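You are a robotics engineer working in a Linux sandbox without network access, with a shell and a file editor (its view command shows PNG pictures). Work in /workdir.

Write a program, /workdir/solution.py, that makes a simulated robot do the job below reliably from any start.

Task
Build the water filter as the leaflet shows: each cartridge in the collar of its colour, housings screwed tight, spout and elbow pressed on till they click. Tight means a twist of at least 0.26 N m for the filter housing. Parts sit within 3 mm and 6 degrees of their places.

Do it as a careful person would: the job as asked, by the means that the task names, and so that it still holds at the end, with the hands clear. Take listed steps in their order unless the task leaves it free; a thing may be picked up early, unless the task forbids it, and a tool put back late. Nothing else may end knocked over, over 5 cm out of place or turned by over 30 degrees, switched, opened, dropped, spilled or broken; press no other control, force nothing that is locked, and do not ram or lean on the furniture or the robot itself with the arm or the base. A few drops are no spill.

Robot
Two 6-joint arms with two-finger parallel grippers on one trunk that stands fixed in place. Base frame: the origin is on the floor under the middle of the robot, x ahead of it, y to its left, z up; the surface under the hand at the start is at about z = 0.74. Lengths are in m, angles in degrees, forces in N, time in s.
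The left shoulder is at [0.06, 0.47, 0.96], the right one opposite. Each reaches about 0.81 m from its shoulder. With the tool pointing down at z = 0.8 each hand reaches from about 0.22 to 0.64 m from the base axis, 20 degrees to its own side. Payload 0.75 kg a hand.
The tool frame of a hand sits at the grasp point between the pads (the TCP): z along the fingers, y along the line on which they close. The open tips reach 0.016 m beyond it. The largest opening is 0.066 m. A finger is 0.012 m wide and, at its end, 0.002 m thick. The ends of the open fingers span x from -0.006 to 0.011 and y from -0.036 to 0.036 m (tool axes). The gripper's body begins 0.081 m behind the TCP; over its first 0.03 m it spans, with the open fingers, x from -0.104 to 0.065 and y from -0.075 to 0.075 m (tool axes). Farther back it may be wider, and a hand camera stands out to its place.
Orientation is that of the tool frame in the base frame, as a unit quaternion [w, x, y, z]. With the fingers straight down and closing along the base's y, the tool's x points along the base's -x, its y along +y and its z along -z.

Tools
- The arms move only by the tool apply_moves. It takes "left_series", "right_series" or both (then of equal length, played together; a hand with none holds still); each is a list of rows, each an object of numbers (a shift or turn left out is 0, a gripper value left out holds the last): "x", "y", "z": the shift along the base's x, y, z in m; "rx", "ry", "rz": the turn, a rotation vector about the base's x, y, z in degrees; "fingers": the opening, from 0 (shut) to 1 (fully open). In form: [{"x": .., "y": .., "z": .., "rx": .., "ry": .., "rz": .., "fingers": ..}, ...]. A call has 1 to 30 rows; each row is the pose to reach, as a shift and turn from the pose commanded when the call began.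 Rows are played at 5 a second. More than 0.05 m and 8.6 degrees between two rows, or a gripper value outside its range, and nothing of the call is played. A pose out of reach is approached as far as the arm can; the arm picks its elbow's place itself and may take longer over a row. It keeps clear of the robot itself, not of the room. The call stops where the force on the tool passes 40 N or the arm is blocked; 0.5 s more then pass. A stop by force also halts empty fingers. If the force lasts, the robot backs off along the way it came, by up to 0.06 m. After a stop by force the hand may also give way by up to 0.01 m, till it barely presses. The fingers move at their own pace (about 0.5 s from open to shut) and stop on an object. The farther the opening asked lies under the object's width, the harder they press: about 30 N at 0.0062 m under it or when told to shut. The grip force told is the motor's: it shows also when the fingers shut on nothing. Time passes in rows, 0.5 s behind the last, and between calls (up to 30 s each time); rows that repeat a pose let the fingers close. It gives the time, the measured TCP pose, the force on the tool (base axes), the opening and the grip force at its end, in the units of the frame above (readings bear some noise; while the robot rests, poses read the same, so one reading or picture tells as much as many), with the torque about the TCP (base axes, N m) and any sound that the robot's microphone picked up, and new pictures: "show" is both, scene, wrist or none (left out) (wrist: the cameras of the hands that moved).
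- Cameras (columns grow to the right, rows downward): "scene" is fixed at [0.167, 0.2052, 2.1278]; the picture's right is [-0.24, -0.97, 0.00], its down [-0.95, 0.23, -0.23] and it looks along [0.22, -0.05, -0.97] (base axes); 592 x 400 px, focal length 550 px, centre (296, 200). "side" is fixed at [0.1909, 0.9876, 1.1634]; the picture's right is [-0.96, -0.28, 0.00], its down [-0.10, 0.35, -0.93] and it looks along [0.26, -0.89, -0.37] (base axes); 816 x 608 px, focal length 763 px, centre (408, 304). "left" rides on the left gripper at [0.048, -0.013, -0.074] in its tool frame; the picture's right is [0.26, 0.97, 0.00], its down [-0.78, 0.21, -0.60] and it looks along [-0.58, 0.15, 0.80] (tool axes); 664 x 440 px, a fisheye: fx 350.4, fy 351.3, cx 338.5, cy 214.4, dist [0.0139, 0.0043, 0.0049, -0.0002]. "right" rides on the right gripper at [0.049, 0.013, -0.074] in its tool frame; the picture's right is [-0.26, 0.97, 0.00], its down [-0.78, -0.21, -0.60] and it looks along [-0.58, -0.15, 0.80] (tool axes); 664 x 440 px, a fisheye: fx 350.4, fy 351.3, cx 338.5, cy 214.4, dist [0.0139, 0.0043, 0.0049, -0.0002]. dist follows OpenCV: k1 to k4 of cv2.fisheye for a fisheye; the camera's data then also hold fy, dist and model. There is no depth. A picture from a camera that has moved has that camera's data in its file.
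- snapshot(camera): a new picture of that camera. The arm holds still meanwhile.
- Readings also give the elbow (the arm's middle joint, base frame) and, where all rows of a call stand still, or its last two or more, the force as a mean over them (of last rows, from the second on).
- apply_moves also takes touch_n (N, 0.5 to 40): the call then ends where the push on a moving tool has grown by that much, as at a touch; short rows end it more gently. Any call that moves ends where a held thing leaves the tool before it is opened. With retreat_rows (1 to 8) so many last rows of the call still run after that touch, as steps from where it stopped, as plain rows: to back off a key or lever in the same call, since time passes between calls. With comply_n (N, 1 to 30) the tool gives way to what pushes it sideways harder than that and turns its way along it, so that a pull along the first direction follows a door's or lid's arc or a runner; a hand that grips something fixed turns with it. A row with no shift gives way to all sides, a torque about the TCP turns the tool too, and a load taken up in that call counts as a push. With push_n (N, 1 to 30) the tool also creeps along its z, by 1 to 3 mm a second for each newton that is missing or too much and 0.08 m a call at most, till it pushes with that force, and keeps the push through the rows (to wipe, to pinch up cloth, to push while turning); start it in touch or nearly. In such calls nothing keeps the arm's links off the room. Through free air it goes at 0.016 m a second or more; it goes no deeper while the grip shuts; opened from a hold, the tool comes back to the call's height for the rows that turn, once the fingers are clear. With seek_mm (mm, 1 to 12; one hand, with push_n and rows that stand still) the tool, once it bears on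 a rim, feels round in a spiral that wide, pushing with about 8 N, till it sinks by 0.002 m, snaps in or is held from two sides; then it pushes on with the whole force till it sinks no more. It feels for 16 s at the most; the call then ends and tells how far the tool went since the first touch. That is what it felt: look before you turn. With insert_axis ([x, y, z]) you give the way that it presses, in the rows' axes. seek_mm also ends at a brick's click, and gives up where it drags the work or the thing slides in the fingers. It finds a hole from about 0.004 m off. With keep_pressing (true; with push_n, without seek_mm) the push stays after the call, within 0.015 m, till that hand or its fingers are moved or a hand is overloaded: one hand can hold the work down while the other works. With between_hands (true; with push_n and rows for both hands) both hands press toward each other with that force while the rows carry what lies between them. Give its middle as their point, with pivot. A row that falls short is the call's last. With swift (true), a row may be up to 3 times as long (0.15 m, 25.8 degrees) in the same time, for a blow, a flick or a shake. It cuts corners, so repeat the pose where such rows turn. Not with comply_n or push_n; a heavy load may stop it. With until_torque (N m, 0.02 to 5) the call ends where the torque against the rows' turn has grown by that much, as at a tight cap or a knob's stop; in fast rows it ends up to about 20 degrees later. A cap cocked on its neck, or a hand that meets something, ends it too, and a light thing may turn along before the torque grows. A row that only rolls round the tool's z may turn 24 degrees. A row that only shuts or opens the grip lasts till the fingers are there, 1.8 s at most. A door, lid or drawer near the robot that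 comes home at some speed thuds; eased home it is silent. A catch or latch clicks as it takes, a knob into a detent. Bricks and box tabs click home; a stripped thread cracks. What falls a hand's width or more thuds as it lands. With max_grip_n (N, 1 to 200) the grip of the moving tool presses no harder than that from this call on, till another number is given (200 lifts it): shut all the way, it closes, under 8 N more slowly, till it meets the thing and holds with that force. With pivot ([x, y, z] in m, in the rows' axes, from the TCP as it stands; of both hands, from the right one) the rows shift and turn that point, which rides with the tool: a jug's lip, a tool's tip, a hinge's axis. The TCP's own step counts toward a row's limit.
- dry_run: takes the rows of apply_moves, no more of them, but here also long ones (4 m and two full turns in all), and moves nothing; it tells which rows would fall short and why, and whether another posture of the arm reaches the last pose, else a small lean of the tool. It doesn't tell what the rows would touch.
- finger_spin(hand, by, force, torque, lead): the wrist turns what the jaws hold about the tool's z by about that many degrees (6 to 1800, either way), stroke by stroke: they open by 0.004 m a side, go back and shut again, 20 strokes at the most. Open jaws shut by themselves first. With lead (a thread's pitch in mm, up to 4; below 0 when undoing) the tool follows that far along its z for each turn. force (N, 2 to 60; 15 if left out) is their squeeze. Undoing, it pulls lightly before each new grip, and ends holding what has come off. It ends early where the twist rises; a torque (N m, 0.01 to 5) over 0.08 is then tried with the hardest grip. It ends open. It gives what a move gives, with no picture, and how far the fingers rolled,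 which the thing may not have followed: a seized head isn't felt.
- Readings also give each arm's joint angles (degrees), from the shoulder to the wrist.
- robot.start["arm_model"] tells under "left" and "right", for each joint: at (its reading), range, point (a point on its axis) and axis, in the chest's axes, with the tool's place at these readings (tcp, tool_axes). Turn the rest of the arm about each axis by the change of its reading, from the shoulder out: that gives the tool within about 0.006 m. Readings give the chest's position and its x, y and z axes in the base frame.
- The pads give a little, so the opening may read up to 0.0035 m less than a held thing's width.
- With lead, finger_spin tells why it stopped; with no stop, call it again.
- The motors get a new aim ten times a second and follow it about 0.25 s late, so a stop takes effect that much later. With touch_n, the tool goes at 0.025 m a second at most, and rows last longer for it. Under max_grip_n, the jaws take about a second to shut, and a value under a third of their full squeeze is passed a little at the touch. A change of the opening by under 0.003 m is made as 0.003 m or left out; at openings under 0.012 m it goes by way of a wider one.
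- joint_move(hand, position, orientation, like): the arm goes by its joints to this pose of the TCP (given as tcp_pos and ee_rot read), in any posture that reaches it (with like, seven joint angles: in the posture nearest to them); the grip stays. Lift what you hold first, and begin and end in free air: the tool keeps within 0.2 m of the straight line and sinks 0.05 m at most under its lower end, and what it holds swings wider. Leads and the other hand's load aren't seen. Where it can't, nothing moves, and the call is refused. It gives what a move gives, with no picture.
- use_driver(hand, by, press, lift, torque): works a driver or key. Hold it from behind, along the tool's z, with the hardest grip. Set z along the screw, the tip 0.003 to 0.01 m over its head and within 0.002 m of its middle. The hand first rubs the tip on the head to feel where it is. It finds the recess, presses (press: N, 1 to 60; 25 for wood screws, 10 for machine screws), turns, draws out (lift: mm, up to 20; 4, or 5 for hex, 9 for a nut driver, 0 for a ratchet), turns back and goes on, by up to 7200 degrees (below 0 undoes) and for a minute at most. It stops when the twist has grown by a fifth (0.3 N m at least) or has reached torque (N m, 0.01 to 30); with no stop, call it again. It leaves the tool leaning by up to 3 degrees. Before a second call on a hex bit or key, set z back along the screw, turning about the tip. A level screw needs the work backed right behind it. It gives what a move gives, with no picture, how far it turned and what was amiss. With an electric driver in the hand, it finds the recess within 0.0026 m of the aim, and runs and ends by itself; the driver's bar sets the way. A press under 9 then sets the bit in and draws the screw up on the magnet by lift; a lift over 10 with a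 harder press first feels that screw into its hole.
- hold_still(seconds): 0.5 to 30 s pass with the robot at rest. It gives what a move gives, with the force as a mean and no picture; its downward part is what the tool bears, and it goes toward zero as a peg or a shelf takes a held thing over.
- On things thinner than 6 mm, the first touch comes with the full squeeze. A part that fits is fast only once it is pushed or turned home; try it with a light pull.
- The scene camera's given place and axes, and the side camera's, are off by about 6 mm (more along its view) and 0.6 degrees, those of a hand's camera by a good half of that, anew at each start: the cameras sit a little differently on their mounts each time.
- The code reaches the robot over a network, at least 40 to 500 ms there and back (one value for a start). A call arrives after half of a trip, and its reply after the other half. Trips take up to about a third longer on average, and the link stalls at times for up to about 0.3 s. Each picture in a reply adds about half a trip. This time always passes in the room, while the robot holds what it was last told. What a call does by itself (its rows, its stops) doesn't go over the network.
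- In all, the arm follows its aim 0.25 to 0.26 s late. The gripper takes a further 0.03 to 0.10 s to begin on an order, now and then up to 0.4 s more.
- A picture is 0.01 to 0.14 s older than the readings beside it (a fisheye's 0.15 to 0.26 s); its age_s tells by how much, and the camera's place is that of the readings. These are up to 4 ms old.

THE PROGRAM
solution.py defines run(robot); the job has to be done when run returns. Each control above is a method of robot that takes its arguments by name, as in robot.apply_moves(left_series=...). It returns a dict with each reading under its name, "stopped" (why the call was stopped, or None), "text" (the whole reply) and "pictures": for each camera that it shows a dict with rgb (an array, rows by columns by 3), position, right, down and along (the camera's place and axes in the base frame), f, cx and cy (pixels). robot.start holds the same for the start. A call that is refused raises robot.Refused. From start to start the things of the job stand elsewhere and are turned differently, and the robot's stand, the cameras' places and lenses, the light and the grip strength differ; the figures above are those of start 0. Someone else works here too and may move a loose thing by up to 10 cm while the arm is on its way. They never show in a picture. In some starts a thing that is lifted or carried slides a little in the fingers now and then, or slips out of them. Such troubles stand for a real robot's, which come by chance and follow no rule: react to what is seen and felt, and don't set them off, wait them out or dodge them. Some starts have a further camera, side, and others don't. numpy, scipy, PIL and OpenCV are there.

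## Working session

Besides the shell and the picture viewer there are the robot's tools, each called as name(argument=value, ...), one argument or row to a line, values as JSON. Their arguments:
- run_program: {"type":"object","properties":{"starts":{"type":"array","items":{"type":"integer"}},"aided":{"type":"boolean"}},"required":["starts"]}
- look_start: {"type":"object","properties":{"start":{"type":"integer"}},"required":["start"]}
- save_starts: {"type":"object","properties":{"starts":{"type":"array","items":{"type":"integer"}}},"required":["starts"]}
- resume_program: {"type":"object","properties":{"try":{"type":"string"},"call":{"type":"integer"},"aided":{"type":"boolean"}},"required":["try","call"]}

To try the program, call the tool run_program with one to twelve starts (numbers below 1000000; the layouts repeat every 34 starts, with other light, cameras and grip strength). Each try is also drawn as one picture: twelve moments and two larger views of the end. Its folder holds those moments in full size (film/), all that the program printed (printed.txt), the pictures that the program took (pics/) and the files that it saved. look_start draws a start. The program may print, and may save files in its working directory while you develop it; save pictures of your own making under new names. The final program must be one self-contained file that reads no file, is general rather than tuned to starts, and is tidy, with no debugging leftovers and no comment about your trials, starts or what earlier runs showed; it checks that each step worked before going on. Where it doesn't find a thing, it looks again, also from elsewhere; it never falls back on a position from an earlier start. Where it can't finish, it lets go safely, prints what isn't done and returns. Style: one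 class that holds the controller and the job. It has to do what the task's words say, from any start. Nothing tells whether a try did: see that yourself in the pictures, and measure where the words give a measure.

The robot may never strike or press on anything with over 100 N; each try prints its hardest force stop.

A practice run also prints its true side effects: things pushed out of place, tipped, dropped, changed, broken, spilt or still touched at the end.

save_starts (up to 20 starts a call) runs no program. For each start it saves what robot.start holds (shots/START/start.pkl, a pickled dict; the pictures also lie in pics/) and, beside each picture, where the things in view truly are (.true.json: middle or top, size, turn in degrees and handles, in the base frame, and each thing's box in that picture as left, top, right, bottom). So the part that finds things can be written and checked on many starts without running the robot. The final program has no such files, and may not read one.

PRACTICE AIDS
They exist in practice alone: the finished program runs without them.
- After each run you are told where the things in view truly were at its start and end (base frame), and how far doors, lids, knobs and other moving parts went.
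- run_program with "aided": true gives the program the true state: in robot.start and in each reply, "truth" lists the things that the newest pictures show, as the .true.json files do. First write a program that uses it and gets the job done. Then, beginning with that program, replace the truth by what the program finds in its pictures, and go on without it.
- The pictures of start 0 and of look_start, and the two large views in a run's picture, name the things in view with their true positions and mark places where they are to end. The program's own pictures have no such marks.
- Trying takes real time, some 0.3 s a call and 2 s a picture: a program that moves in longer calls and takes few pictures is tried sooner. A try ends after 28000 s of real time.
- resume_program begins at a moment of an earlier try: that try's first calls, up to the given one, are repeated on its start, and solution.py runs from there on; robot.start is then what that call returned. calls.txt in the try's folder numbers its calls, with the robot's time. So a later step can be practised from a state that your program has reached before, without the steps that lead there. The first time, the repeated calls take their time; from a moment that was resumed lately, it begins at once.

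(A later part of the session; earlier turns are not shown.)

```bash
cd /workdir && cat src/c_vision.py
```

```text
# ---------------------------------------------------------------- seeing

HUES = {"red": (32, 0.76), "orange": (56, 0.9), "yellow": (80, 0.75), "green": (164, 0.45)}   # hue, strength
PALE = ("white", "grey", "glass", "chrome", "plain", "nothing")


def camera_pose(picture):
    axes = np.column_stack([picture["right"], picture["down"], picture["along"]])
    return frame(picture["position"], Rotation.from_matrix(axes).as_matrix())


def make_view(picture, pose, table_colour=None):
    """A picture with its camera's pose; colours are reckoned against that of the table."""
    raw = picture["rgb"].astype(np.float32)
    smooth = cv2.GaussianBlur(raw, (0, 0), 0.7)
    view = SimpleNamespace(picture=picture, pose=pose, maps={}, table_colour=table_colour,
                           light=cv2.GaussianBlur((raw / 255) ** 2.2 * 255, (0, 0), 0.7),
                           open=np.pad(np.ones(np.subtract(raw.shape[:2], 6), np.float32), 3))
    if table_colour is None:
        pixels = sample(smooth, project(view, grid(BENCH, BENCH_REACH * 0.8, 0.01))).reshape(-1, 3)
        bright = pixels.mean(1)
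        view.table_colour = np.median(pixels[bright >= 0.6 * np.percentile(bright, 90)], 0)
    view.log = np.log((smooth + 10) / (view.table_colour + 10))
    red, green, blue = np.moveaxis(view.log + np.float32([0.07, 0, -0.09]), 2, 0)
    view.chroma = np.dstack([red - green, (red + green) / 2 - blue])
    return view


def likeness(view, colour):
    """Map from 0 to 1 of how much each pixel looks like a material."""
    if colour not in view.maps:
        strength, bright = norm(view.chroma), np.exp(view.log.max(2))
        hue = np.arctan2(view.chroma[..., 1], view.chroma[..., 0])
        if colour in HUES:
            wanted, full = HUES[colour]
            width = (20 if colour == "green" else 9) * DEG
            found = ramp(abs(wrap(hue - wanted * DEG)), 2 * width, width) * ramp(strength / full, 0.27, 0.78)
        elif colour == "blue":
            found = ramp(abs(wrap(hue - 236 * DEG)), 40 * DEG, 20 * DEG) * ramp(strength, 0.22, 0.62)
            found = (found + likeness(view, "glass")) / 2
        elif colour == "glass":
            found = ramp(view.chroma @ level(236 * DEG)[:2], -0.1, 0.12)
        elif colour == "black":
            found = ramp(bright, 0.75, 0.4) * ramp(strength, 0.45, 0.3)
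        elif colour == "white":
            found = ramp(bright, 0.6, 1.0) * ramp(strength, 0.4, 0.2) * (
                ramp(strength, 0.14, 0.05) + ramp(view.log.mean(2), 0, 0.3)) / 2
        elif colour == "table":
            plain = (norm(cv2.blur(view.chroma, (3, 3)) - [0.07, 0.125]) < 0.085) & (roughness(view) < 0.07)
            found = cv2.erode(np.uint8(plain & (bright > 0.45)), np.ones((3, 3)))
        else:
            warmth = (400 * view.chroma @ level(60 * DEG)[:2] + 100).clip(0, 255)
            around = cv2.medianBlur(np.uint8(warmth), 61 if view.picture.get("model") == "fisheye" else 21)
            found = 0.35 * ramp(around - warmth, 4, 32) + 0.65 * ramp(roughness(view), 0.01, 0.09)
            found *= ramp(strength, 0.4, 0.25)
        view.maps[colour] = found.astype(np.float32)
    return view.maps[colour]


def roughness(view):
    """Relative change of brightness from pixel to pixel."""
    return cv2.GaussianBlur(np.hypot(*np.gradient(view.log.mean(2))), (0, 0), 0.8)


def project(view, points):
    lens = view.picture
    x, y, z = np.moveaxis((points - view.pose[:3, 3]) @ view.pose[:3, :3], -1, 0)
    if lens.get("model") == "fisheye":
        aside = np.hypot(x, y) + 1e-12
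        angle = np.arctan2(aside, z)
        scale = angle * np.polyval([*lens["dist"][::-1], 1], angle ** 2) / aside
    else:
        scale = 1 / np.maximum(z, 1e-3)
    return np.stack([lens["cx"] + lens["f"] * scale * x, lens["cy"] + lens.get("fy", lens["f"]) * scale * y], -1)


def sample(image, pixels):
    places = pixels.reshape(-1, pixels.shape[-2], 2).astype(np.float32)
    return cv2.remap(image, places, None, cv2.INTER_LINEAR).reshape(pixels.shape[:-1] + image.shape[2:])


def cover(view, corners):
    """Leave out of account whatever lies behind a convex thing."""
    share = np.linspace(0, 1, 5)[:, None, None, None]
    pixels = project(view, (share * corners + (1 - share) * corners[:, None]).reshape(-1, 3))
    hull = cv2.convexHull(pixels.round().astype(np.int32))
    cv2.fillConvexPoly(view.open, hull, 0)
    cv2.polylines(view.open, [hull], True, 0, 7)


def outline(shape, pose, eye, others=(), spacing=0.012):
    """Visible colour borders of a shape: points and outward normals in its own frame, and colours."""
    eye = apply(inv(pose), eye)
    lines = [rims(piece, eye, spacing) for piece in shape]
    points, tangents = np.vstack([line[0] for line in lines]), np.vstack([line[1] for line in lines])
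    colours = np.repeat([piece.colour for piece in shape], [len(line[0]) for line in lines])
    rays, reach = unit(points - eye), norm(points - eye)
    normals = unit(np.cross(rays, tangents))
    beside = (rays + np.array([1e-4, -1e-4, 0.0004, -0.0004])[:, None, None] * normals / reach[:, None]).reshape(-1, 3)
    hits = np.array([ray_hits(piece, eye, beside) for piece in shape] + [np.full(len(beside), 9.0)])
    seen = np.array([piece.colour for piece in shape] + ["nothing"])[hits.argmin(0)].reshape(4, -1)
    own = seen[:2] == colours
    other = np.where(own[0], seen[1], seen[0])
    colours = np.where(np.isin(colours, PALE) & ~np.isin(other, PALE), other, colours)
    keep = (own[0] != own[1]) & (seen[:2] == seen[2:]).all(0) & (colours != "plain")
    keep &= hits.min(0).reshape(4, -1)[:2].min(0) > reach - 0.004
    for other, other_pose in others:
        into = inv(other_pose) @ pose
        for piece in other:
            near = ray_hits(piece, apply(into, eye), beside[2 * len(rays):] @ into[:3, :3].T)
            keep &= near.reshape(2, -1).min(0) > np.where(colours == piece.colour, 9, reach)
    normals[seen[0] == colours] *= -1
    return points[keep], normals[keep], colours[keep]


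def search(view, shape, rests, centre, reach, count=1, margin=0.0025, step=0.002):
    """Slide a shape over the table in each of its resting poses; gives the best few (score, pose)."""
    ends = np.array([apply(rest, piece.ends) for rest in rests for piece in shape]).reshape(-1, 3)
    border = int((norm(ends[:, :2]).max() + max(piece.radius for piece in shape) + margin) / step) + 2
    patch = (0.1 if ends[:, 2].max() > 0.06 else 0.5) * (view.pose[2, 3] - centre[2])
    patches = np.ceil(np.broadcast_to(reach, 2) / patch).astype(int)
    found = []
    for index in np.ndindex(*patches):
        middle = centre + np.append(((2 * np.array(index) + 1) / patches - 1) * reach, 0)
        spots = grid(middle, reach / patches + border * step, step)
        scores, which = contrast(view, shape, rests, spots, border, margin)
        for _ in range(count):
            i, j = np.unravel_index(scores.argmax(), scores.shape)
            found.append((float(scores[i, j]), moved(rests[which[i, j]], spots[i + border, j + border])))
            cv2.circle(scores, (int(j), int(i)), int(0.03 / step), -1, -1)
    best = []
    for score, pose in sorted(found, key=lambda entry: -entry[0]):
        if all(norm(pose[:3, 3] - other[:3, 3]) > 0.028 for _, other in best):
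            best.append((score, pose))
    return best[:count]


def contrast(view, shape, rests, spots, border, margin):
    """How well a shape's colours stand out inside its borders at each spot of a grid, and in which rest."""
    middle, step, eye = spots.mean((0, 1)), spots[1, 0, 0] - spots[0, 0, 0], view.pose[:3, 3]
    rows, columns = np.subtract(spots.shape[:2], 2 * border)
    layers = {}

    def probe(colour, point):
        key = colour, round(point[2] / 0.003)
        if key not in layers:
            pixels = project(view, spots + key[1] * 0.003 * Z)
            layers[key] = np.array([sample(image, pixels) for image in (likeness(view, colour), view.open)])
        i, j = border + np.round(point[:2] / step).astype(int)
        return layers[key][:, i:i + rows, j:j + columns]

    best, which = np.full((rows, columns), -1, np.float32), np.zeros((rows, columns), int)
    for number, rest in enumerate(rests):
        points, normals, colours = outline(shape, moved(rest, middle), eye, spacing=0.004 / norm(eye - middle))
        total, seen = np.zeros((2, 3, rows, columns), np.float32)
        telling = np.flatnonzero(colours != "grey")
        for count, k in enumerate(telling[np.linspace(0, len(telling) - 1, 72).astype(int)] if len(telling) else ()):
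            inner, outer = (probe(colours[k], apply(rest, points[k] + off * normals[k])) for off in (-0.003, margin))
            clear = inner[1] * outer[1]
            total[count // 24] += clear * (inner[0] - 0.7 * outer[0])
            seen[count // 24] += clear
        score = total.sum(0) / np.maximum(seen.sum(0), 45)
        if shape is SPOUT:      # any straight line resembles its riser, so each third has to match
            score = (score + ((total + 2 * score) / (seen + 2)).min(0)) / 2
        which[score > best] = number
        best = np.maximum(best, score)
    return best, which


def in_picture(view, points, normals):
    """Pixels of some border points, and the directions along the border and outward across it."""
    pixels = project(view, points)
    along = unit(project(view, points + 1e-4 * np.cross(normals, unit(points - view.pose[:3, 3]))) - pixels)
    across = along[:, ::-1] * [-1, 1]
    return pixels, along, across * np.sign(((project(view, points + 1e-4 * normals) - pixels) * across).sum(1))[:, None]


def find_edges(view, points, normals, colours, span):
    """Look across each border for its edge: its pixel, its normal, whether in sight and whether found."""
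    pixels, along, across = in_picture(view, points, normals)
    steps = np.arange(-span - 3, span + 3.1, 0.5)
    lines = pixels[:, None] + steps[:, None] * across[:, None]
    light = sum(sample(view.light, lines + k * along[:, None]) for k in (-1.2, 0, 1.2)) / 3
    slope = norm(light[:, 2:] - light[:, :-2])
    like = np.zeros(lines.shape[:2])
    for colour in set(colours) - set(PALE):
        like[colours == colour] = sample(likeness(view, colour), lines[colours == colour])
    drop = (like[:, :-12] + like[:, 2:-10] - like[:, 10:-2] - like[:, 12:]) / 2
    drop[np.isin(colours, PALE)] = 0.3 * (span <= 5)
    drop *= sample(view.open, lines[:, 6:-6]) > 0.99
    best = (drop.clip(0, 0.6) * np.sqrt(slope[:, 5:-5]) * (1 - 0.3 * (steps[6:-6] / span) ** 2)).argmax(1)
    each = np.arange(len(best))
    peak = best + 3 + np.array([slope[each, best + k] for k in range(3, 8)]).argmax(0)
    before, top, after = (slope[each, peak + k] for k in (-2, 0, 2))
    offset = steps[peak + 1] + np.clip((before - after) / (before - 2 * top + after - 1e-6) / 2, -1, 1)
    in_sight = sample(view.open, pixels) > 0.99
    return pixels + offset[:, None] * across, across, in_sight, in_sight & (drop[each, best] > 0.2) & (top > 1.5)


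def settle(misfit, start, spread, scale):
    """Robust least squares for misfits in pixels, with a prior of this spread about zero."""
    state = np.array(start, float)
    for _ in range(4):
        now = misfit(state)
        slopes = np.array([(misfit(state + step) - now) * 1e5 for step in np.eye(len(state)) * 1e-5]).T
        weights = 1 / (1 + (now / scale) ** 2) * 40 / max(len(now), 60)
        state -= np.linalg.solve(slopes.T * weights @ slopes + np.diag(1 / spread ** 2),
                                 slopes.T * weights @ now + state / spread ** 2)
    return state


def fit(views, shape, pose, spread, others=(), about=None, spans=(10, 5, 2.5)):
    """Fit a shape's borders to the edges in some views; gives the pose and the share of border that agrees.

    The spread tells how far the pose may be off, in the frame "about": three lengths in millimetres and
    three angles in degrees.
    """
    about = frame(pose[:3, 3]) if about is None else about
    spread, state = np.multiply(spread, UNITS) + 1e-7, np.zeros(6)

    def changed(change):
        return about @ frame(change[:3], rot(change[3:])) @ inv(about) @ pose

    def misfit(change):
        return np.concatenate([((project(view, apply(changed(change), points)) - pixels) * across).sum(1)
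                               for view, points, pixels, across in marks])

    if shape is SPOUT:
        for share, blurs in ((1, (6, 6, 4, 4, 3, 2, 2, 1, 1, 0)), (0.3, (3, 2, 2, 1, 1, 0.5, 0, 0))):
            state, support = breed(*chrome_edges(views, changed, state, others), state, spread, share, blurs)
        return changed(state), support
    for span in spans:
        marks, in_sight, now = [], 0, changed(state)
        for view in views:
            points, normals, colours = outline(shape, now, view.pose[:3, 3], others)
            if len(points):
                normals = normals @ now[:3, :3].T
                pixels, across, seen, good = find_edges(view, apply(now, points), normals, colours, span)
                marks.append((view, points[good], pixels[good], across[good]))
                in_sight += seen.sum()
        if sum(len(mark[1]) for mark in marks) < 8:
            return pose, 0.0
        state = settle(misfit, state, spread, span / 4)
    away = np.concatenate([norm(apply(pose, points) - view.pose[:3, 3]) for view, points, _, _ in marks])
    return changed(state), (abs(misfit(state)) < np.hypot(1.2, 0.2 / away)).sum() / max(in_sight, 25)


def chrome_edges(views, changed, state, others):
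    """For each point of the spout's outline: how much the picture looks like an outer edge at each half pixel
    across it, how far the point moves as the pose changes, and how much it counts."""
    steps, pose = np.arange(-50, 50.1, 0.5), changed(state)
    rows = [(np.zeros((1, len(steps))), np.zeros((1, 6)), [0.01])]
    for view in views:
        points, normals, _ = outline(SPOUT, pose, view.pose[:3, 3], others, 0.02)
        if len(points):
            pixels, along, across = in_picture(view, apply(pose, points), normals @ pose[:3, :3].T)
            lines = pixels[:, None] + steps[:, None] * across[:, None]
            slope = norm(np.gradient(sum(sample(view.log, lines + k * along[:, None]) for k in (-2, 0, 2)), axis=1))
            edge, seen = slope / (slope + 0.1), sample(view.open, lines) > 0.99
            outer = 2 * edge - 1.2 * np.max([np.roll(edge, -k, 1) for k in (6, 8, 10)], 0)
            moves = [((project(view, apply(changed(state + step), points)) - pixels) * across).sum(1) * 1e5
                     for step in np.eye(6) * 1e-5]
            counts = seen[:, 80:120].any(1)
            riser = (abs(points[:, 2] - 0.08) < 0.048) & (points[:, 1] > -0.02)
            rows.append((np.where(seen, outer, 0.3), np.transpose(moves),
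                         counts / (1 + riser) / np.sqrt(max(counts.sum(), 30))))
    return map(np.concatenate, zip(*rows))


def breed(edges, moves, weights, state, spread, share, blurs):
    """Try many changes of pose and cross the best ones, since streaks on chrome would mislead a local fit."""
    random, count = np.random.default_rng(0), 3000
    trials = state + share * spread * random.normal(size=(count, 6))
    for blur in blurs:
        table = np.mean([maximum_filter(edges, (1, int(k * blur) * 2 + 1)) for k in (0.5, 1, 2)], 0)
        scores = table[np.arange(len(table)), (100.5 + 2 * (trials - state) @ moves.T).clip(0, 200).astype(int)]
        order = np.argsort(((trials / spread) ** 2).sum(1) - 30 * scores @ weights)
        best = trials[order[:count // 10]]
        first, second, third = best[random.integers(len(best), size=(3, count))]
        trials = np.vstack([best, first + (second - third) * random.uniform(0, 0.7, (count, 1))
                            + 0.02 * spread * random.normal(size=(count, 6))])
    return best[0], np.average(scores[order[0]], weights=weights)


def find_fingers(picture, mount, opening, table_colour):
    """Where the tool's origin lies in the frame of its own camera, told from the edges of the fingers."""
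    view = make_view(picture, mount, table_colour)
    edges = np.vstack([(FINGER_EDGES + Y * opening / 2) * [1, side, 1] for side in (1, -1)])
    points = np.vstack([np.linspace(start, end, 20) for start, end in edges])
    tangents = np.repeat((edges[:, 1] - edges[:, 0]) * np.sign(edges[:, :1, 1]), 20, 0)
    normals = unit(np.cross(tangents, points - mount[:3, 3]))
    shifts = MM * np.array(list(itertools.product(range(-12, 13), repeat=3)))[:, None]
    dark = cv2.GaussianBlur(likeness(view, "black"), (0, 0), 3)
    inner, outer = (sample(dark, project(view, points + off * normals + shifts)).sum(1) for off in (-MM, MM))
    shift = shifts[(inner - outer).argmax(), 0]
    for span in (8, 4, 2.5):
        pixels, across, _, good = find_edges(view, points + shift, normals, np.repeat("black", len(points)), span)
        if good.sum() > 30:
            shift = settle(lambda change: ((project(view, points + change) - pixels) * across).sum(1)[good],
                           shift, np.full(3, 10 * MM), span / 4)
    return apply(inv(mount), shift)
```

```bash
cd /workdir && cat src/d_arm.py src/dd_parts.py; cat dev/proxy.py
```

```text
# ---------------------------------------------------------------- the arms

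SIDES = {"left": 1, "right": -1}
UPPER_ARM, FOREARM, HAND = 0.3059, 0.3, 0.1997
STRETCH = 0.597                                         # the farthest that a wrist is taken from its shoulder
ROW_KEYS = ("x", "y", "z", "rx", "ry", "rz")
WIDEST = 0.066
TRUNK_FRONT, TRUNK_TOP = 0.197, 0.92                    # the arms refuse to bring a hand behind and below these
FLANGE = rot(90 * DEG * Y)
BACKED = frame(-0.05 * Z)                               # where a hand waits and looks before it takes hold
# Joints: azimuth, lean of the upper arm, elbow, twist of the forearm, wrist pitch, roll.
JOINT_RANGE = DEG * np.array([[-100, -60, -84, -150, 14, -165], [100, 78, 65, 150, 118, 165]])
RUN_UP = np.array([0.25, 0.45, 0.6, 0.35, 0.35, 0.6])   # degrees by which joints start short of a goal
STIFFNESS = np.array([225, 225, 225, 80, 80, 80])       # N m for each radian
# What an arm may be off by: six joint zeros, the place of its shoulder, and the pose of its camera.
ERROR_SPREAD = np.r_[DEG * np.array([1.2, 0.1, 0.1, 2.8, 1.5, 2]), MM * np.array([4.5, 4.5, 1]),
                     UNITS * [3.8, 2, 3.8, 0.35, 0.35, 0.35]]


def shoulder(arm):
    return np.array([0.06, 0.47 * SIDES[arm.hand], 0.96]) + arm.errors[6:9]


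def forward(arm, joints):
    """Pose of the tool for these joint angles."""
    azimuth, lean, bend, twist, pitch, roll = joints
    upper = rot(azimuth * Z) @ rot(lean * Y)
    fore = upper @ rot(bend * Y)
    axes = fore @ rot(twist * X) @ rot(pitch * Y) @ rot(roll * X) @ FLANGE
    return frame(shoulder(arm) + UPPER_ARM * upper[:, 2] + FOREARM * fore[:, 0] + HAND * axes[:, 2], axes)


def wrist_of(arm, poses):
    return poses[..., :3, 3] - HAND * poses[..., :3, 2] - shoulder(arm)


def backward(arm, poses):
    """Joint angles, elbow up, for one pose of the tool or for many."""
    wrist = wrist_of(arm, poses)
    span = norm(wrist)
    at_elbow = np.arccos(np.clip((UPPER_ARM ** 2 + FOREARM ** 2 - span ** 2) / (2 * UPPER_ARM * FOREARM), -1, 1))
    at_shoulder = np.arctan2(FOREARM * np.sin(at_elbow), UPPER_ARM - FOREARM * np.cos(at_elbow))
    azimuth, lean, bend = heading(wrist.T), np.arccos(wrist[..., 2] / span) - at_shoulder, np.pi / 2 - at_elbow
    fore = Rotation.from_euler("ZY", np.stack([azimuth, lean + bend], -1))
    hand = (fore.inv() * Rotation.from_matrix(poses[..., :3, :3] @ FLANGE.T)).as_matrix()
    return np.stack([azimuth, lean, bend, np.arctan2(hand[..., 1, 0], -hand[..., 2, 0]),
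                     np.arccos(hand[..., 0, 0].clip(-1, 1)), np.arctan2(hand[..., 0, 1], hand[..., 0, 2])], -1)


def reaches(arm, poses):
    joints = backward(arm, poses)
    return (norm(wrist_of(arm, poses)) <= STRETCH) & ((joints > JOINT_RANGE[0]) & (joints < JOINT_RANGE[1])).all(-1)


def follow(arm, joints, poses):
    """Joint angles that carry on from these through some poses, as far as the joints' ranges allow."""
    path = [joints]
    for pose in poses:
        path.append(np.clip(path[-1] + wrap(backward(arm, pose) - path[-1]), *JOINT_RANGE))
    return path[1:]


def levers(joints):
    """How far the upper arm, the forearm and the hand stick out level, each as a share of its length."""
    _, lean, bend, twist, pitch, _ = joints
    fore = lean + bend
    return np.sin(lean), np.cos(fore), np.cos(fore) * np.cos(pitch) - np.sin(fore) * np.sin(pitch) * np.cos(twist)


def droop(joints):
    """How far the joints give way under the arm's weight."""
    upper, fore, hand = levers(joints)
    return DEG * np.array([0, upper + 0.36 * fore + 0.14 * hand, 0.74 * fore, 0, 0.23 * hand, 0])


def friction(joints):
    """How far turning joints trail their command."""
    return DEG * np.array([0.21, 0.4 + 0.5 * levers(joints)[0], 0.48, 0.15, 0.12, 0.33])


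def give(arm, joints):
    """How far the joints give way for each newton that bears upward on the tool."""
    lever = [(forward(arm, joints + step) - forward(arm, joints))[2, 3] * 1e5 for step in np.eye(6) * 1e-5]
    return lever / STIFFNESS


def camera_mount(arm):
    return moved(arm.mount, arm.errors[9:12], arm.errors[12:])


def pointing(yaw, tilt):
    """Axes of a tool that closes level and leans by the tilt from straight down toward the yaw."""
    return rot(yaw * Z) @ rot((np.pi - tilt) * Y)


def raised(arm, pose, height):
    """The pose lifted to a height, and drawn in toward the shoulder where the arm would be too short."""
    pose = moved(pose, max(height - pose[2, 3], 0) * Z)
    wrist = wrist_of(arm, pose)
    excess = norm(wrist[:2]) - np.sqrt(STRETCH ** 2 - wrist[2] ** 2)
    return moved(pose, -max(excess, 0) * level(heading(wrist)))


def line(start, end, step=0.03, turn=6 * DEG):
    """Poses along the straight way to the end."""
    way = gap(start, end)
    count = int(max(norm(way[:3]) / step, norm(way[3:]) / turn)) + 1
    return [moved(start, way[:3] * k / count, way[3:] * k / count) for k in range(1, count + 1)]


def finger_points(opening, along=7, across=3):
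    """Points on the inner and outer faces of both fingers, in the tool frame."""
    share = np.linspace(0, 1, along)[:, None, None] ** 1.5
    wedge = FINGER_PIECES[0, :4] * (1 - share) + FINGER_PIECES[0, 4:] * share
    finger = np.linspace(wedge[:, :2], wedge[:, 2:], across).reshape(-1, 3)
    finger = np.vstack([finger, FINGER_PIECES[1]]) + Y * opening / 2
    return np.vstack([finger, finger * [1, -1, 1]])


def forearm_points(arm, poses):
    """Points along the underside of the forearm for many poses of the tool."""
    azimuth, lean = backward(arm, poses).T[:2]
    elbow = UPPER_ARM * (np.sin(lean)[:, None] * level(azimuth) + np.cos(lean)[:, None] * Z)
    wrist, aside = wrist_of(arm, poses), level(azimuth + np.pi / 2)
    return shoulder(arm) - 0.05 * Z + np.stack([wrist + share * (elbow - wrist) + off * aside
                                                for share in (0, 0.12, 0.24, 0.36) for off in (-0.025, 0.025)], 1)


# ---------------------------------------------------------------- the leaflet

TURNS = turns(24)
STUB_YAWS = np.arange(-30, 211, 15) * DEG       # in which a fitting on its stub points clear of the housings
LAST_SWIVEL = 15 * DEG                      # a fitting is pressed on once it needs no more swivelling than this
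PITCH, STROKE = 0.0025, 260 * DEG
RELAY = 2.0                                     # the cost of laying a part down on its way
ROOM = np.array([grid(BENCH + 0.07 * X + z * Z, (0.34, 0.7), 0.01) for z in np.arange(0.015, 0.26, 0.01)])


def holds(points, tilts, yaws=(0,)):
    """Poses of the tool in a part's frame, with the pads at these points and the tips above the part's foot."""
    poses = []
    for point, tilt, yaw in itertools.product(points, sorted({*tilts, *np.negative(tilts)}), yaws):
        axes = pointing(yaw * DEG, tilt * DEG)
        pose = frame(np.multiply(point, MM) - axes @ PAD, axes)
        poses.append(moved(pose, max(0.4 * MM - apply(pose, FINGER_PIECES[0])[:, 2].min(), 0) * Z))
    return poses


def holds_across(piece, tilts, yaws):
    """Holds on the middle of a thin tube."""
    middle = piece.pose @ frame((piece.length / 2 - 0.1) * Z)
    return [middle @ hold @ frame(-2.5 * MM * Z) for hold in holds([100 * Z], tilts, yaws)]


def clear_holds(shape, grips, openings):
    """Those holds in which neither the hand nor its fingers, at these openings in millimetres, meet the shape."""
    fingers = np.vstack([finger_points(opening * MM, 25, 9) for opening in openings])
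    return np.array([grip for grip in grips if distance(shape, inv(grip), fingers).min() > 0
                     and distance(shape, inv(grip), HAND_BODY).min() > 0.008])


def make_part(name, shape, slot, heights, grips, widths, opening, slack, squeeze=200):
    """All that is known of a part beforehand; lengths are given in millimetres.

    The heights are those of its foot where it first meets the filter, where it is let go and where it ends.
    The widths bound what the fingers read when they hold it. The slack is the angle, in degrees, by which it
    may turn as it is gripped.
    """
    entry, release, seat = np.multiply(heights, MM)
    middle = (skin(shape).min(0) + skin(shape).max(0)) / 2
    fitting, lying = abs(slot) == STUB, []
    for face in (1, -1)[:(middle[2] > 0.01) * (1 + fitting)]:
        side = frame(axes=rot(face * (93 if shape is SPOUT else 90) * DEG * Y)) @ frame(-middle)
        lying += list(turns(72 if shape is SPOUT else 36) @ moved(side, -apply(side, skin(shape))[:, 2].min() * Z))
    rests = lying if shape is SPOUT else list(turns(24 if fitting else 1))
    fallen = [] if shape is SPOUT else lying or [frame(z * Z) for z in (0.014, DECK, 0.037)]
    grips = clear_holds(shape, grips, (widths[1] + 1, opening))
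    return SimpleNamespace(
        name=name, shape=shape, slot=slot, entry=entry, release=release, seat=seat, middle=middle, fitting=fitting,
        holds=grips, widths=np.multiply(widths, MM), opening=opening * MM, slack=slack, squeeze=squeeze,
        rests=rests, lying=lying, any_rests=rests + fallen, turns=turns(1) if fitting else TURNS,
        margin=0.008 if shape is SPOUT else 0.003, pose=None, lost=True, early_moves=0, mounted=False, done=False)


def turning_holds(part):
    """The holds on a standing part that a hand can come down to without meeting the part."""
    grips = (part.turns[:, None] @ part.holds).reshape(-1, 4, 4)
    grips = grips[norm(apply_each(grips, PAD[None])[:, 0, :2]) < MM]
    if part.shape is SPOUT:
        tops = holds([122 * Z], (0, 12, 24, 35), range(0, 360, 15)) + holds_across(
            SPOUT[5], (55, 70, 80, 90, 100, 110, 125), [sign * yaw for sign in (1, -1) for yaw in range(50, 131, 10)])
        grips = np.vstack([grips, clear_holds(SPOUT, tops, (14, 34))])
    grips, hand = grips[grips[:, 2, 2] < -0.5], np.vstack([HAND_BODY, finger_points(WIDEST)])
    way = np.hstack([apply_each(grips @ BACKED, hand) + z * Z for z in np.arange(0, 0.16, 0.01)]
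                    + [apply_each(grips, HAND_BODY - 0.02 * Z)])
    return grips[distance(part.shape, np.eye(4), way).min(1) > 0.018]


def below(part, pose):
    """The place on the table under a part's middle."""
    return np.append(apply(pose, part.middle)[:2], TABLE)


def leaflet():
    """The parts of each step, in the leaflet's order."""
    slots, flat, steep = COLLARS.values(), (0, 12, 24, 32, 39), (0, 12, 24, 35, 45, 55, 65, 75)
    across = (45, 60, 75, 90, 105, 120, 135)
    seal = holds([(0, 24.9, 0), (0, -24.9, 0)], flat)
    cartridge = holds([90 * Z], steep) + holds([55 * Z], across)
    housing = holds([104 * Z], steep) + holds([65 * Z], across)
    spout = holds([z * Z for z in (21, 46, 75, 105)], (43, 48, 58, 68, 78, 90), range(0, 360, 20)) + [
        hold for piece in SPOUT[2:] for hold in holds_across(piece, across, (0, 180))]
    elbow = holds([20 * Z], (0, 20, 35, 43, 50), range(6, 360, 12))
    return [
        [make_part("seal", SEAL, slot, (39.5, 39.5, 26), seal, (2, 9), 24, 6) for slot in slots],
        [make_part(colour + " cartridge", CARTRIDGES[colour], slot, (44, 26, 26), cartridge, (36, 44), 62, 2)
         for colour, slot in COLLARS.items()],
        [make_part("centring ring", RING, slot, (137, 126, 126), holds([6 * Z], flat), (41, 49), 60, 5, squeeze=15)
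         for slot in slots],
        [make_part("housing", HOUSING, slot, (138, 37, 32), housing, (51, 59), 66, 0.5) for slot in slots],
        [make_part("spout", SPOUT, STUB, (46, 31, 30), spout, (4, 26), 34, 4),
         make_part("elbow", ELBOW, -STUB, (46, 31, 30), elbow, (18, 26), 38, 4)]]


import pickle, time, os, sys, copy
np.set_printoptions(precision=1,suppress=True,linewidth=200)
LOGF=open('log.txt','w')
def L(*a): print(re.sub(r'\[ +','[',re.sub(' +',' ',' '.join(map(str,a)))),file=LOGF,flush=True)
_print=print
def print(*a,**k):
    _print(*a,**k)
    if not k: L('!!!',*a); TR.append(a)
    if len(TR)>=MAXT or 'be found' in str(a): raise SystemExit
TR=[]; MAXT=8
NM={'seal':'housing seal','centring ring':'centring ring','housing':'filter housing','elbow':'inlet elbow','yellow cartridge':'sediment cartridge','black cartridge':'carbon cartridge','orange cartridge':'resin cartridge','spout':'swivel spout'}
def shname(sh): return next((n for n,s in [('BASE',BASE),('seal',SEAL),('ring',RING),('housing',HOUSING),('elbow',ELBOW),('spout',SPOUT),*CARTRIDGES.items()] if s is sh),'?')
_fit,_search=fit,search
def fit(views,shape,pose,spread,others=(),about=None,spans=(10,5,2.5),**k):
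    view=views[0]; P,su=_fit(views,shape,pose,spread,others,about,spans,**k); A=frame(pose[:3,3]) if about is None else about
    for view in views: pickle.dump((view.n,shname(shape) if shname(shape)!='?' else shape,pose,P,su,spread,about,spans,[(shname(a),b) for a,b in others]),FITS); FITS.flush()
    L('F',getattr(view,'n',''),shname(shape),'%.2f'%su,gap(np.eye(4),inv(A)@P@inv(pose)@A)/UNITS); return P,su
def search(view,shape,*a,**k):
    t=time.time(); r=_search(view,shape,*a,**k); L('S',getattr(view,'n','scene'),shname(shape),*['%.2f %s'%(s,(p[:2,3]/MM).round()) for s,p in r],'%.1fs'%(time.time()-t)); return r
FITS=open('fits.pkl','wb')
class Proxy:
    def __init__(s,r,n=0): s.r=r; s.start=r.start; s.Refused=r.Refused; s.n=n; s.truth=r.start.get('truth'); s.t0=time.time(); s.tbase=None; s.pic=0
    def __getattr__(s,name):
        def f(**kw):
            s.n+=1; t=time.time(); r=getattr(s.r,name)(**kw); dt=time.time()-t
            if r.get('truth'): s.truth=r['truth']; s.tbase=next((t for t in s.truth if t['name']=='filter base'),s.tbase)
            if name=='snapshot': s.pic+=1; L(f'c[{s.n}] snap',kw['camera'],'%.1fs'%dt); return r
            h=kw.get('hand') or ('left' if 'left_series' in kw else 'right')
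            extra=[l for l in r['text'].split('\n') if not l.startswith(('clock','left_','right_','chest','left joints','right joints','stops so far'))]
            L(f'c[{s.n}]',h[0],len(kw.get(h+'_series',[])),*[v for k,v in kw.items() if 'series' not in k],'t%.0f'%r['clock'],'%.1fs'%dt,np.array(r[h+'_tcp_pos'])*1e3,'F',np.array(r[h+'_contact_force']).round(),'Mz',r[h+'_moment'][2],'w%.1f/%.0f'%(r[h+'_grip_width']*1e3,r[h+'_grip_force']),*(['**']+extra if extra else []))
            return r
        return f
class Dev(FilterBuilder):
    def look(s,arm):
        v=super().look(arm); v.n=s.robot.n; p=dict(v.picture); p['rgb']=cv2.imencode('.png',p['rgb'])[1]
        pickle.dump(dict(picture=p,pose=v.pose,table_colour=v.table_colour,tool=arm.pose,opening=arm.opening,truth=s.robot.truth,base=s.base,hand=arm.hand,read=arm.read,hold=arm.hold),open(f'v{s.robot.n:03d}.pkl','wb')); return v
    def go(s,arm,goal,*o):
        n=s.robot.n; super().go(arm,goal,*o); f=inv(arm.hold) if arm.load else frame(PAD); L('go',s.robot.n-n,gap(goal@f,arm.pose@f)/UNITS)
    def dump(s,full=False):
        d={k:v for k,v in s.__dict__.items() if k!='robot' and not callable(v)}
        d['views']=[(v.n,v.pose) for v in s.views]
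        for a in s.arms: a.sights=[(x[0],x[1],None) for x in a.sights]
        if s.danger is not None: d['danger']=s.danger.astype(np.float16)
        pickle.dump(d,open(f'state{s.robot.n:03d}.pkl','wb')); L('STATE',s.robot.n,'real %.0f'%(time.time()-s.robot.t0))
    def true(s,part):
        c=apply(part.pose,part.middle); B=s.robot.tbase
        t=min([t for t in s.robot.truth or [] if NM[part.name]==t['name']],key=lambda t:norm(np.array(t['centre'])-c),default=None)
        if t is None or B is None: return ''
        W=frame([*B['centre'][:2],.74],rot(B['yaw']*DEG*Z)); loc=apply(inv(W),t['centre'])
        return f"true {(loc-[part.slot,0,0])[:2]/MM} foot {t['foot_top_z'][0]*1e3-740:.0f} yaw {t['yaw']-B['yaw']:.0f} tilt {t['tilt']} err {(apply(inv(s.base),c)-loc)/MM} B {B['centre'][:2]} {B['yaw']}"
    def survey(s): s.dump(); super().survey()
    def advance(s,parts): s.dump(); super().advance(parts)
    def find(s,part): super().find(part); L('FOUND',part.name,part.pose[:3,3]/MM,part.pose[:3,2],s.true(part))
    def take(s,arm,part,hold):
        T=part.pose@hold; L('TAKE',part.name,arm.hand,'slot',part.slot,'tilt %.0f'%(np.arccos(-T[2,2].clip(-1,1))/DEG*np.sign(1e-3-T[2,0])),'z%.0f'%(apply(hold,PAD)[2]/MM),(backward(arm,T)/DEG).round()); super().take(arm,part,hold); L('TOOK w%.1f'%(arm.opening/MM),s.true(part))
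    def check_hold(s,arm): super().check_hold(arm); L('HOLD',arm.load.name,'tilt %.1f'%(np.arccos(arm.load.pose[2,2].clip(-1,1))/DEG),s.true(arm.load))
    def screw(s,p): s.dump(); super().screw(p)
    def press(s,p): s.dump(); super().press(p)
    def lay_down(s,arm,pose): L('LAY',pose[:3,3]/MM); super().lay_down(arm,pose)
    def in_place(s,view,part):
        try: return super().in_place(view,part)
        finally: L('MOUNT',part.name,part.mounted,gap(frame([part.slot,0,part.seat]),inv(s.base)@part.pose)/UNITS,s.true(part))
def restore(robot,f):
    j=Dev.__new__(Dev); j.__dict__.update(pickle.load(open(f,'rb'))); j.robot=Proxy(robot,int(f[-7:-4])); j.views=[]
    if j.danger is not None: j.danger=j.danger.astype(float)
    for p,q in zip(j.parts,sum(leaflet(),[])):
        keep={k:getattr(p,k) for k in ('pose','lost','mounted','done','slot','early_moves') if hasattr(p,k)}; p.__dict__.update(q.__dict__); p.__dict__.update(keep)
    if 'left_tcp_pos' in robot.start: j.note(robot.start)
    return j
RESUME=None
def run(robot):
    if RESUME:
        j=restore(robot,'/workdir/runs/'+RESUME); j.find_base=lambda:None
        Dev.find_base=lambda s:None; del j.find_base
        if j.danger is not None: Dev.survey=lambda s:None
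    else: j=Dev(Proxy(robot))
    try: j.run()
    except SystemExit: j.dump()
    except Exception:
        import traceback; L('!!! CRASH',traceback.format_exc()[-900:]); j.dump()
    L('END real %.0f'%(time.time()-j.robot.t0))
```

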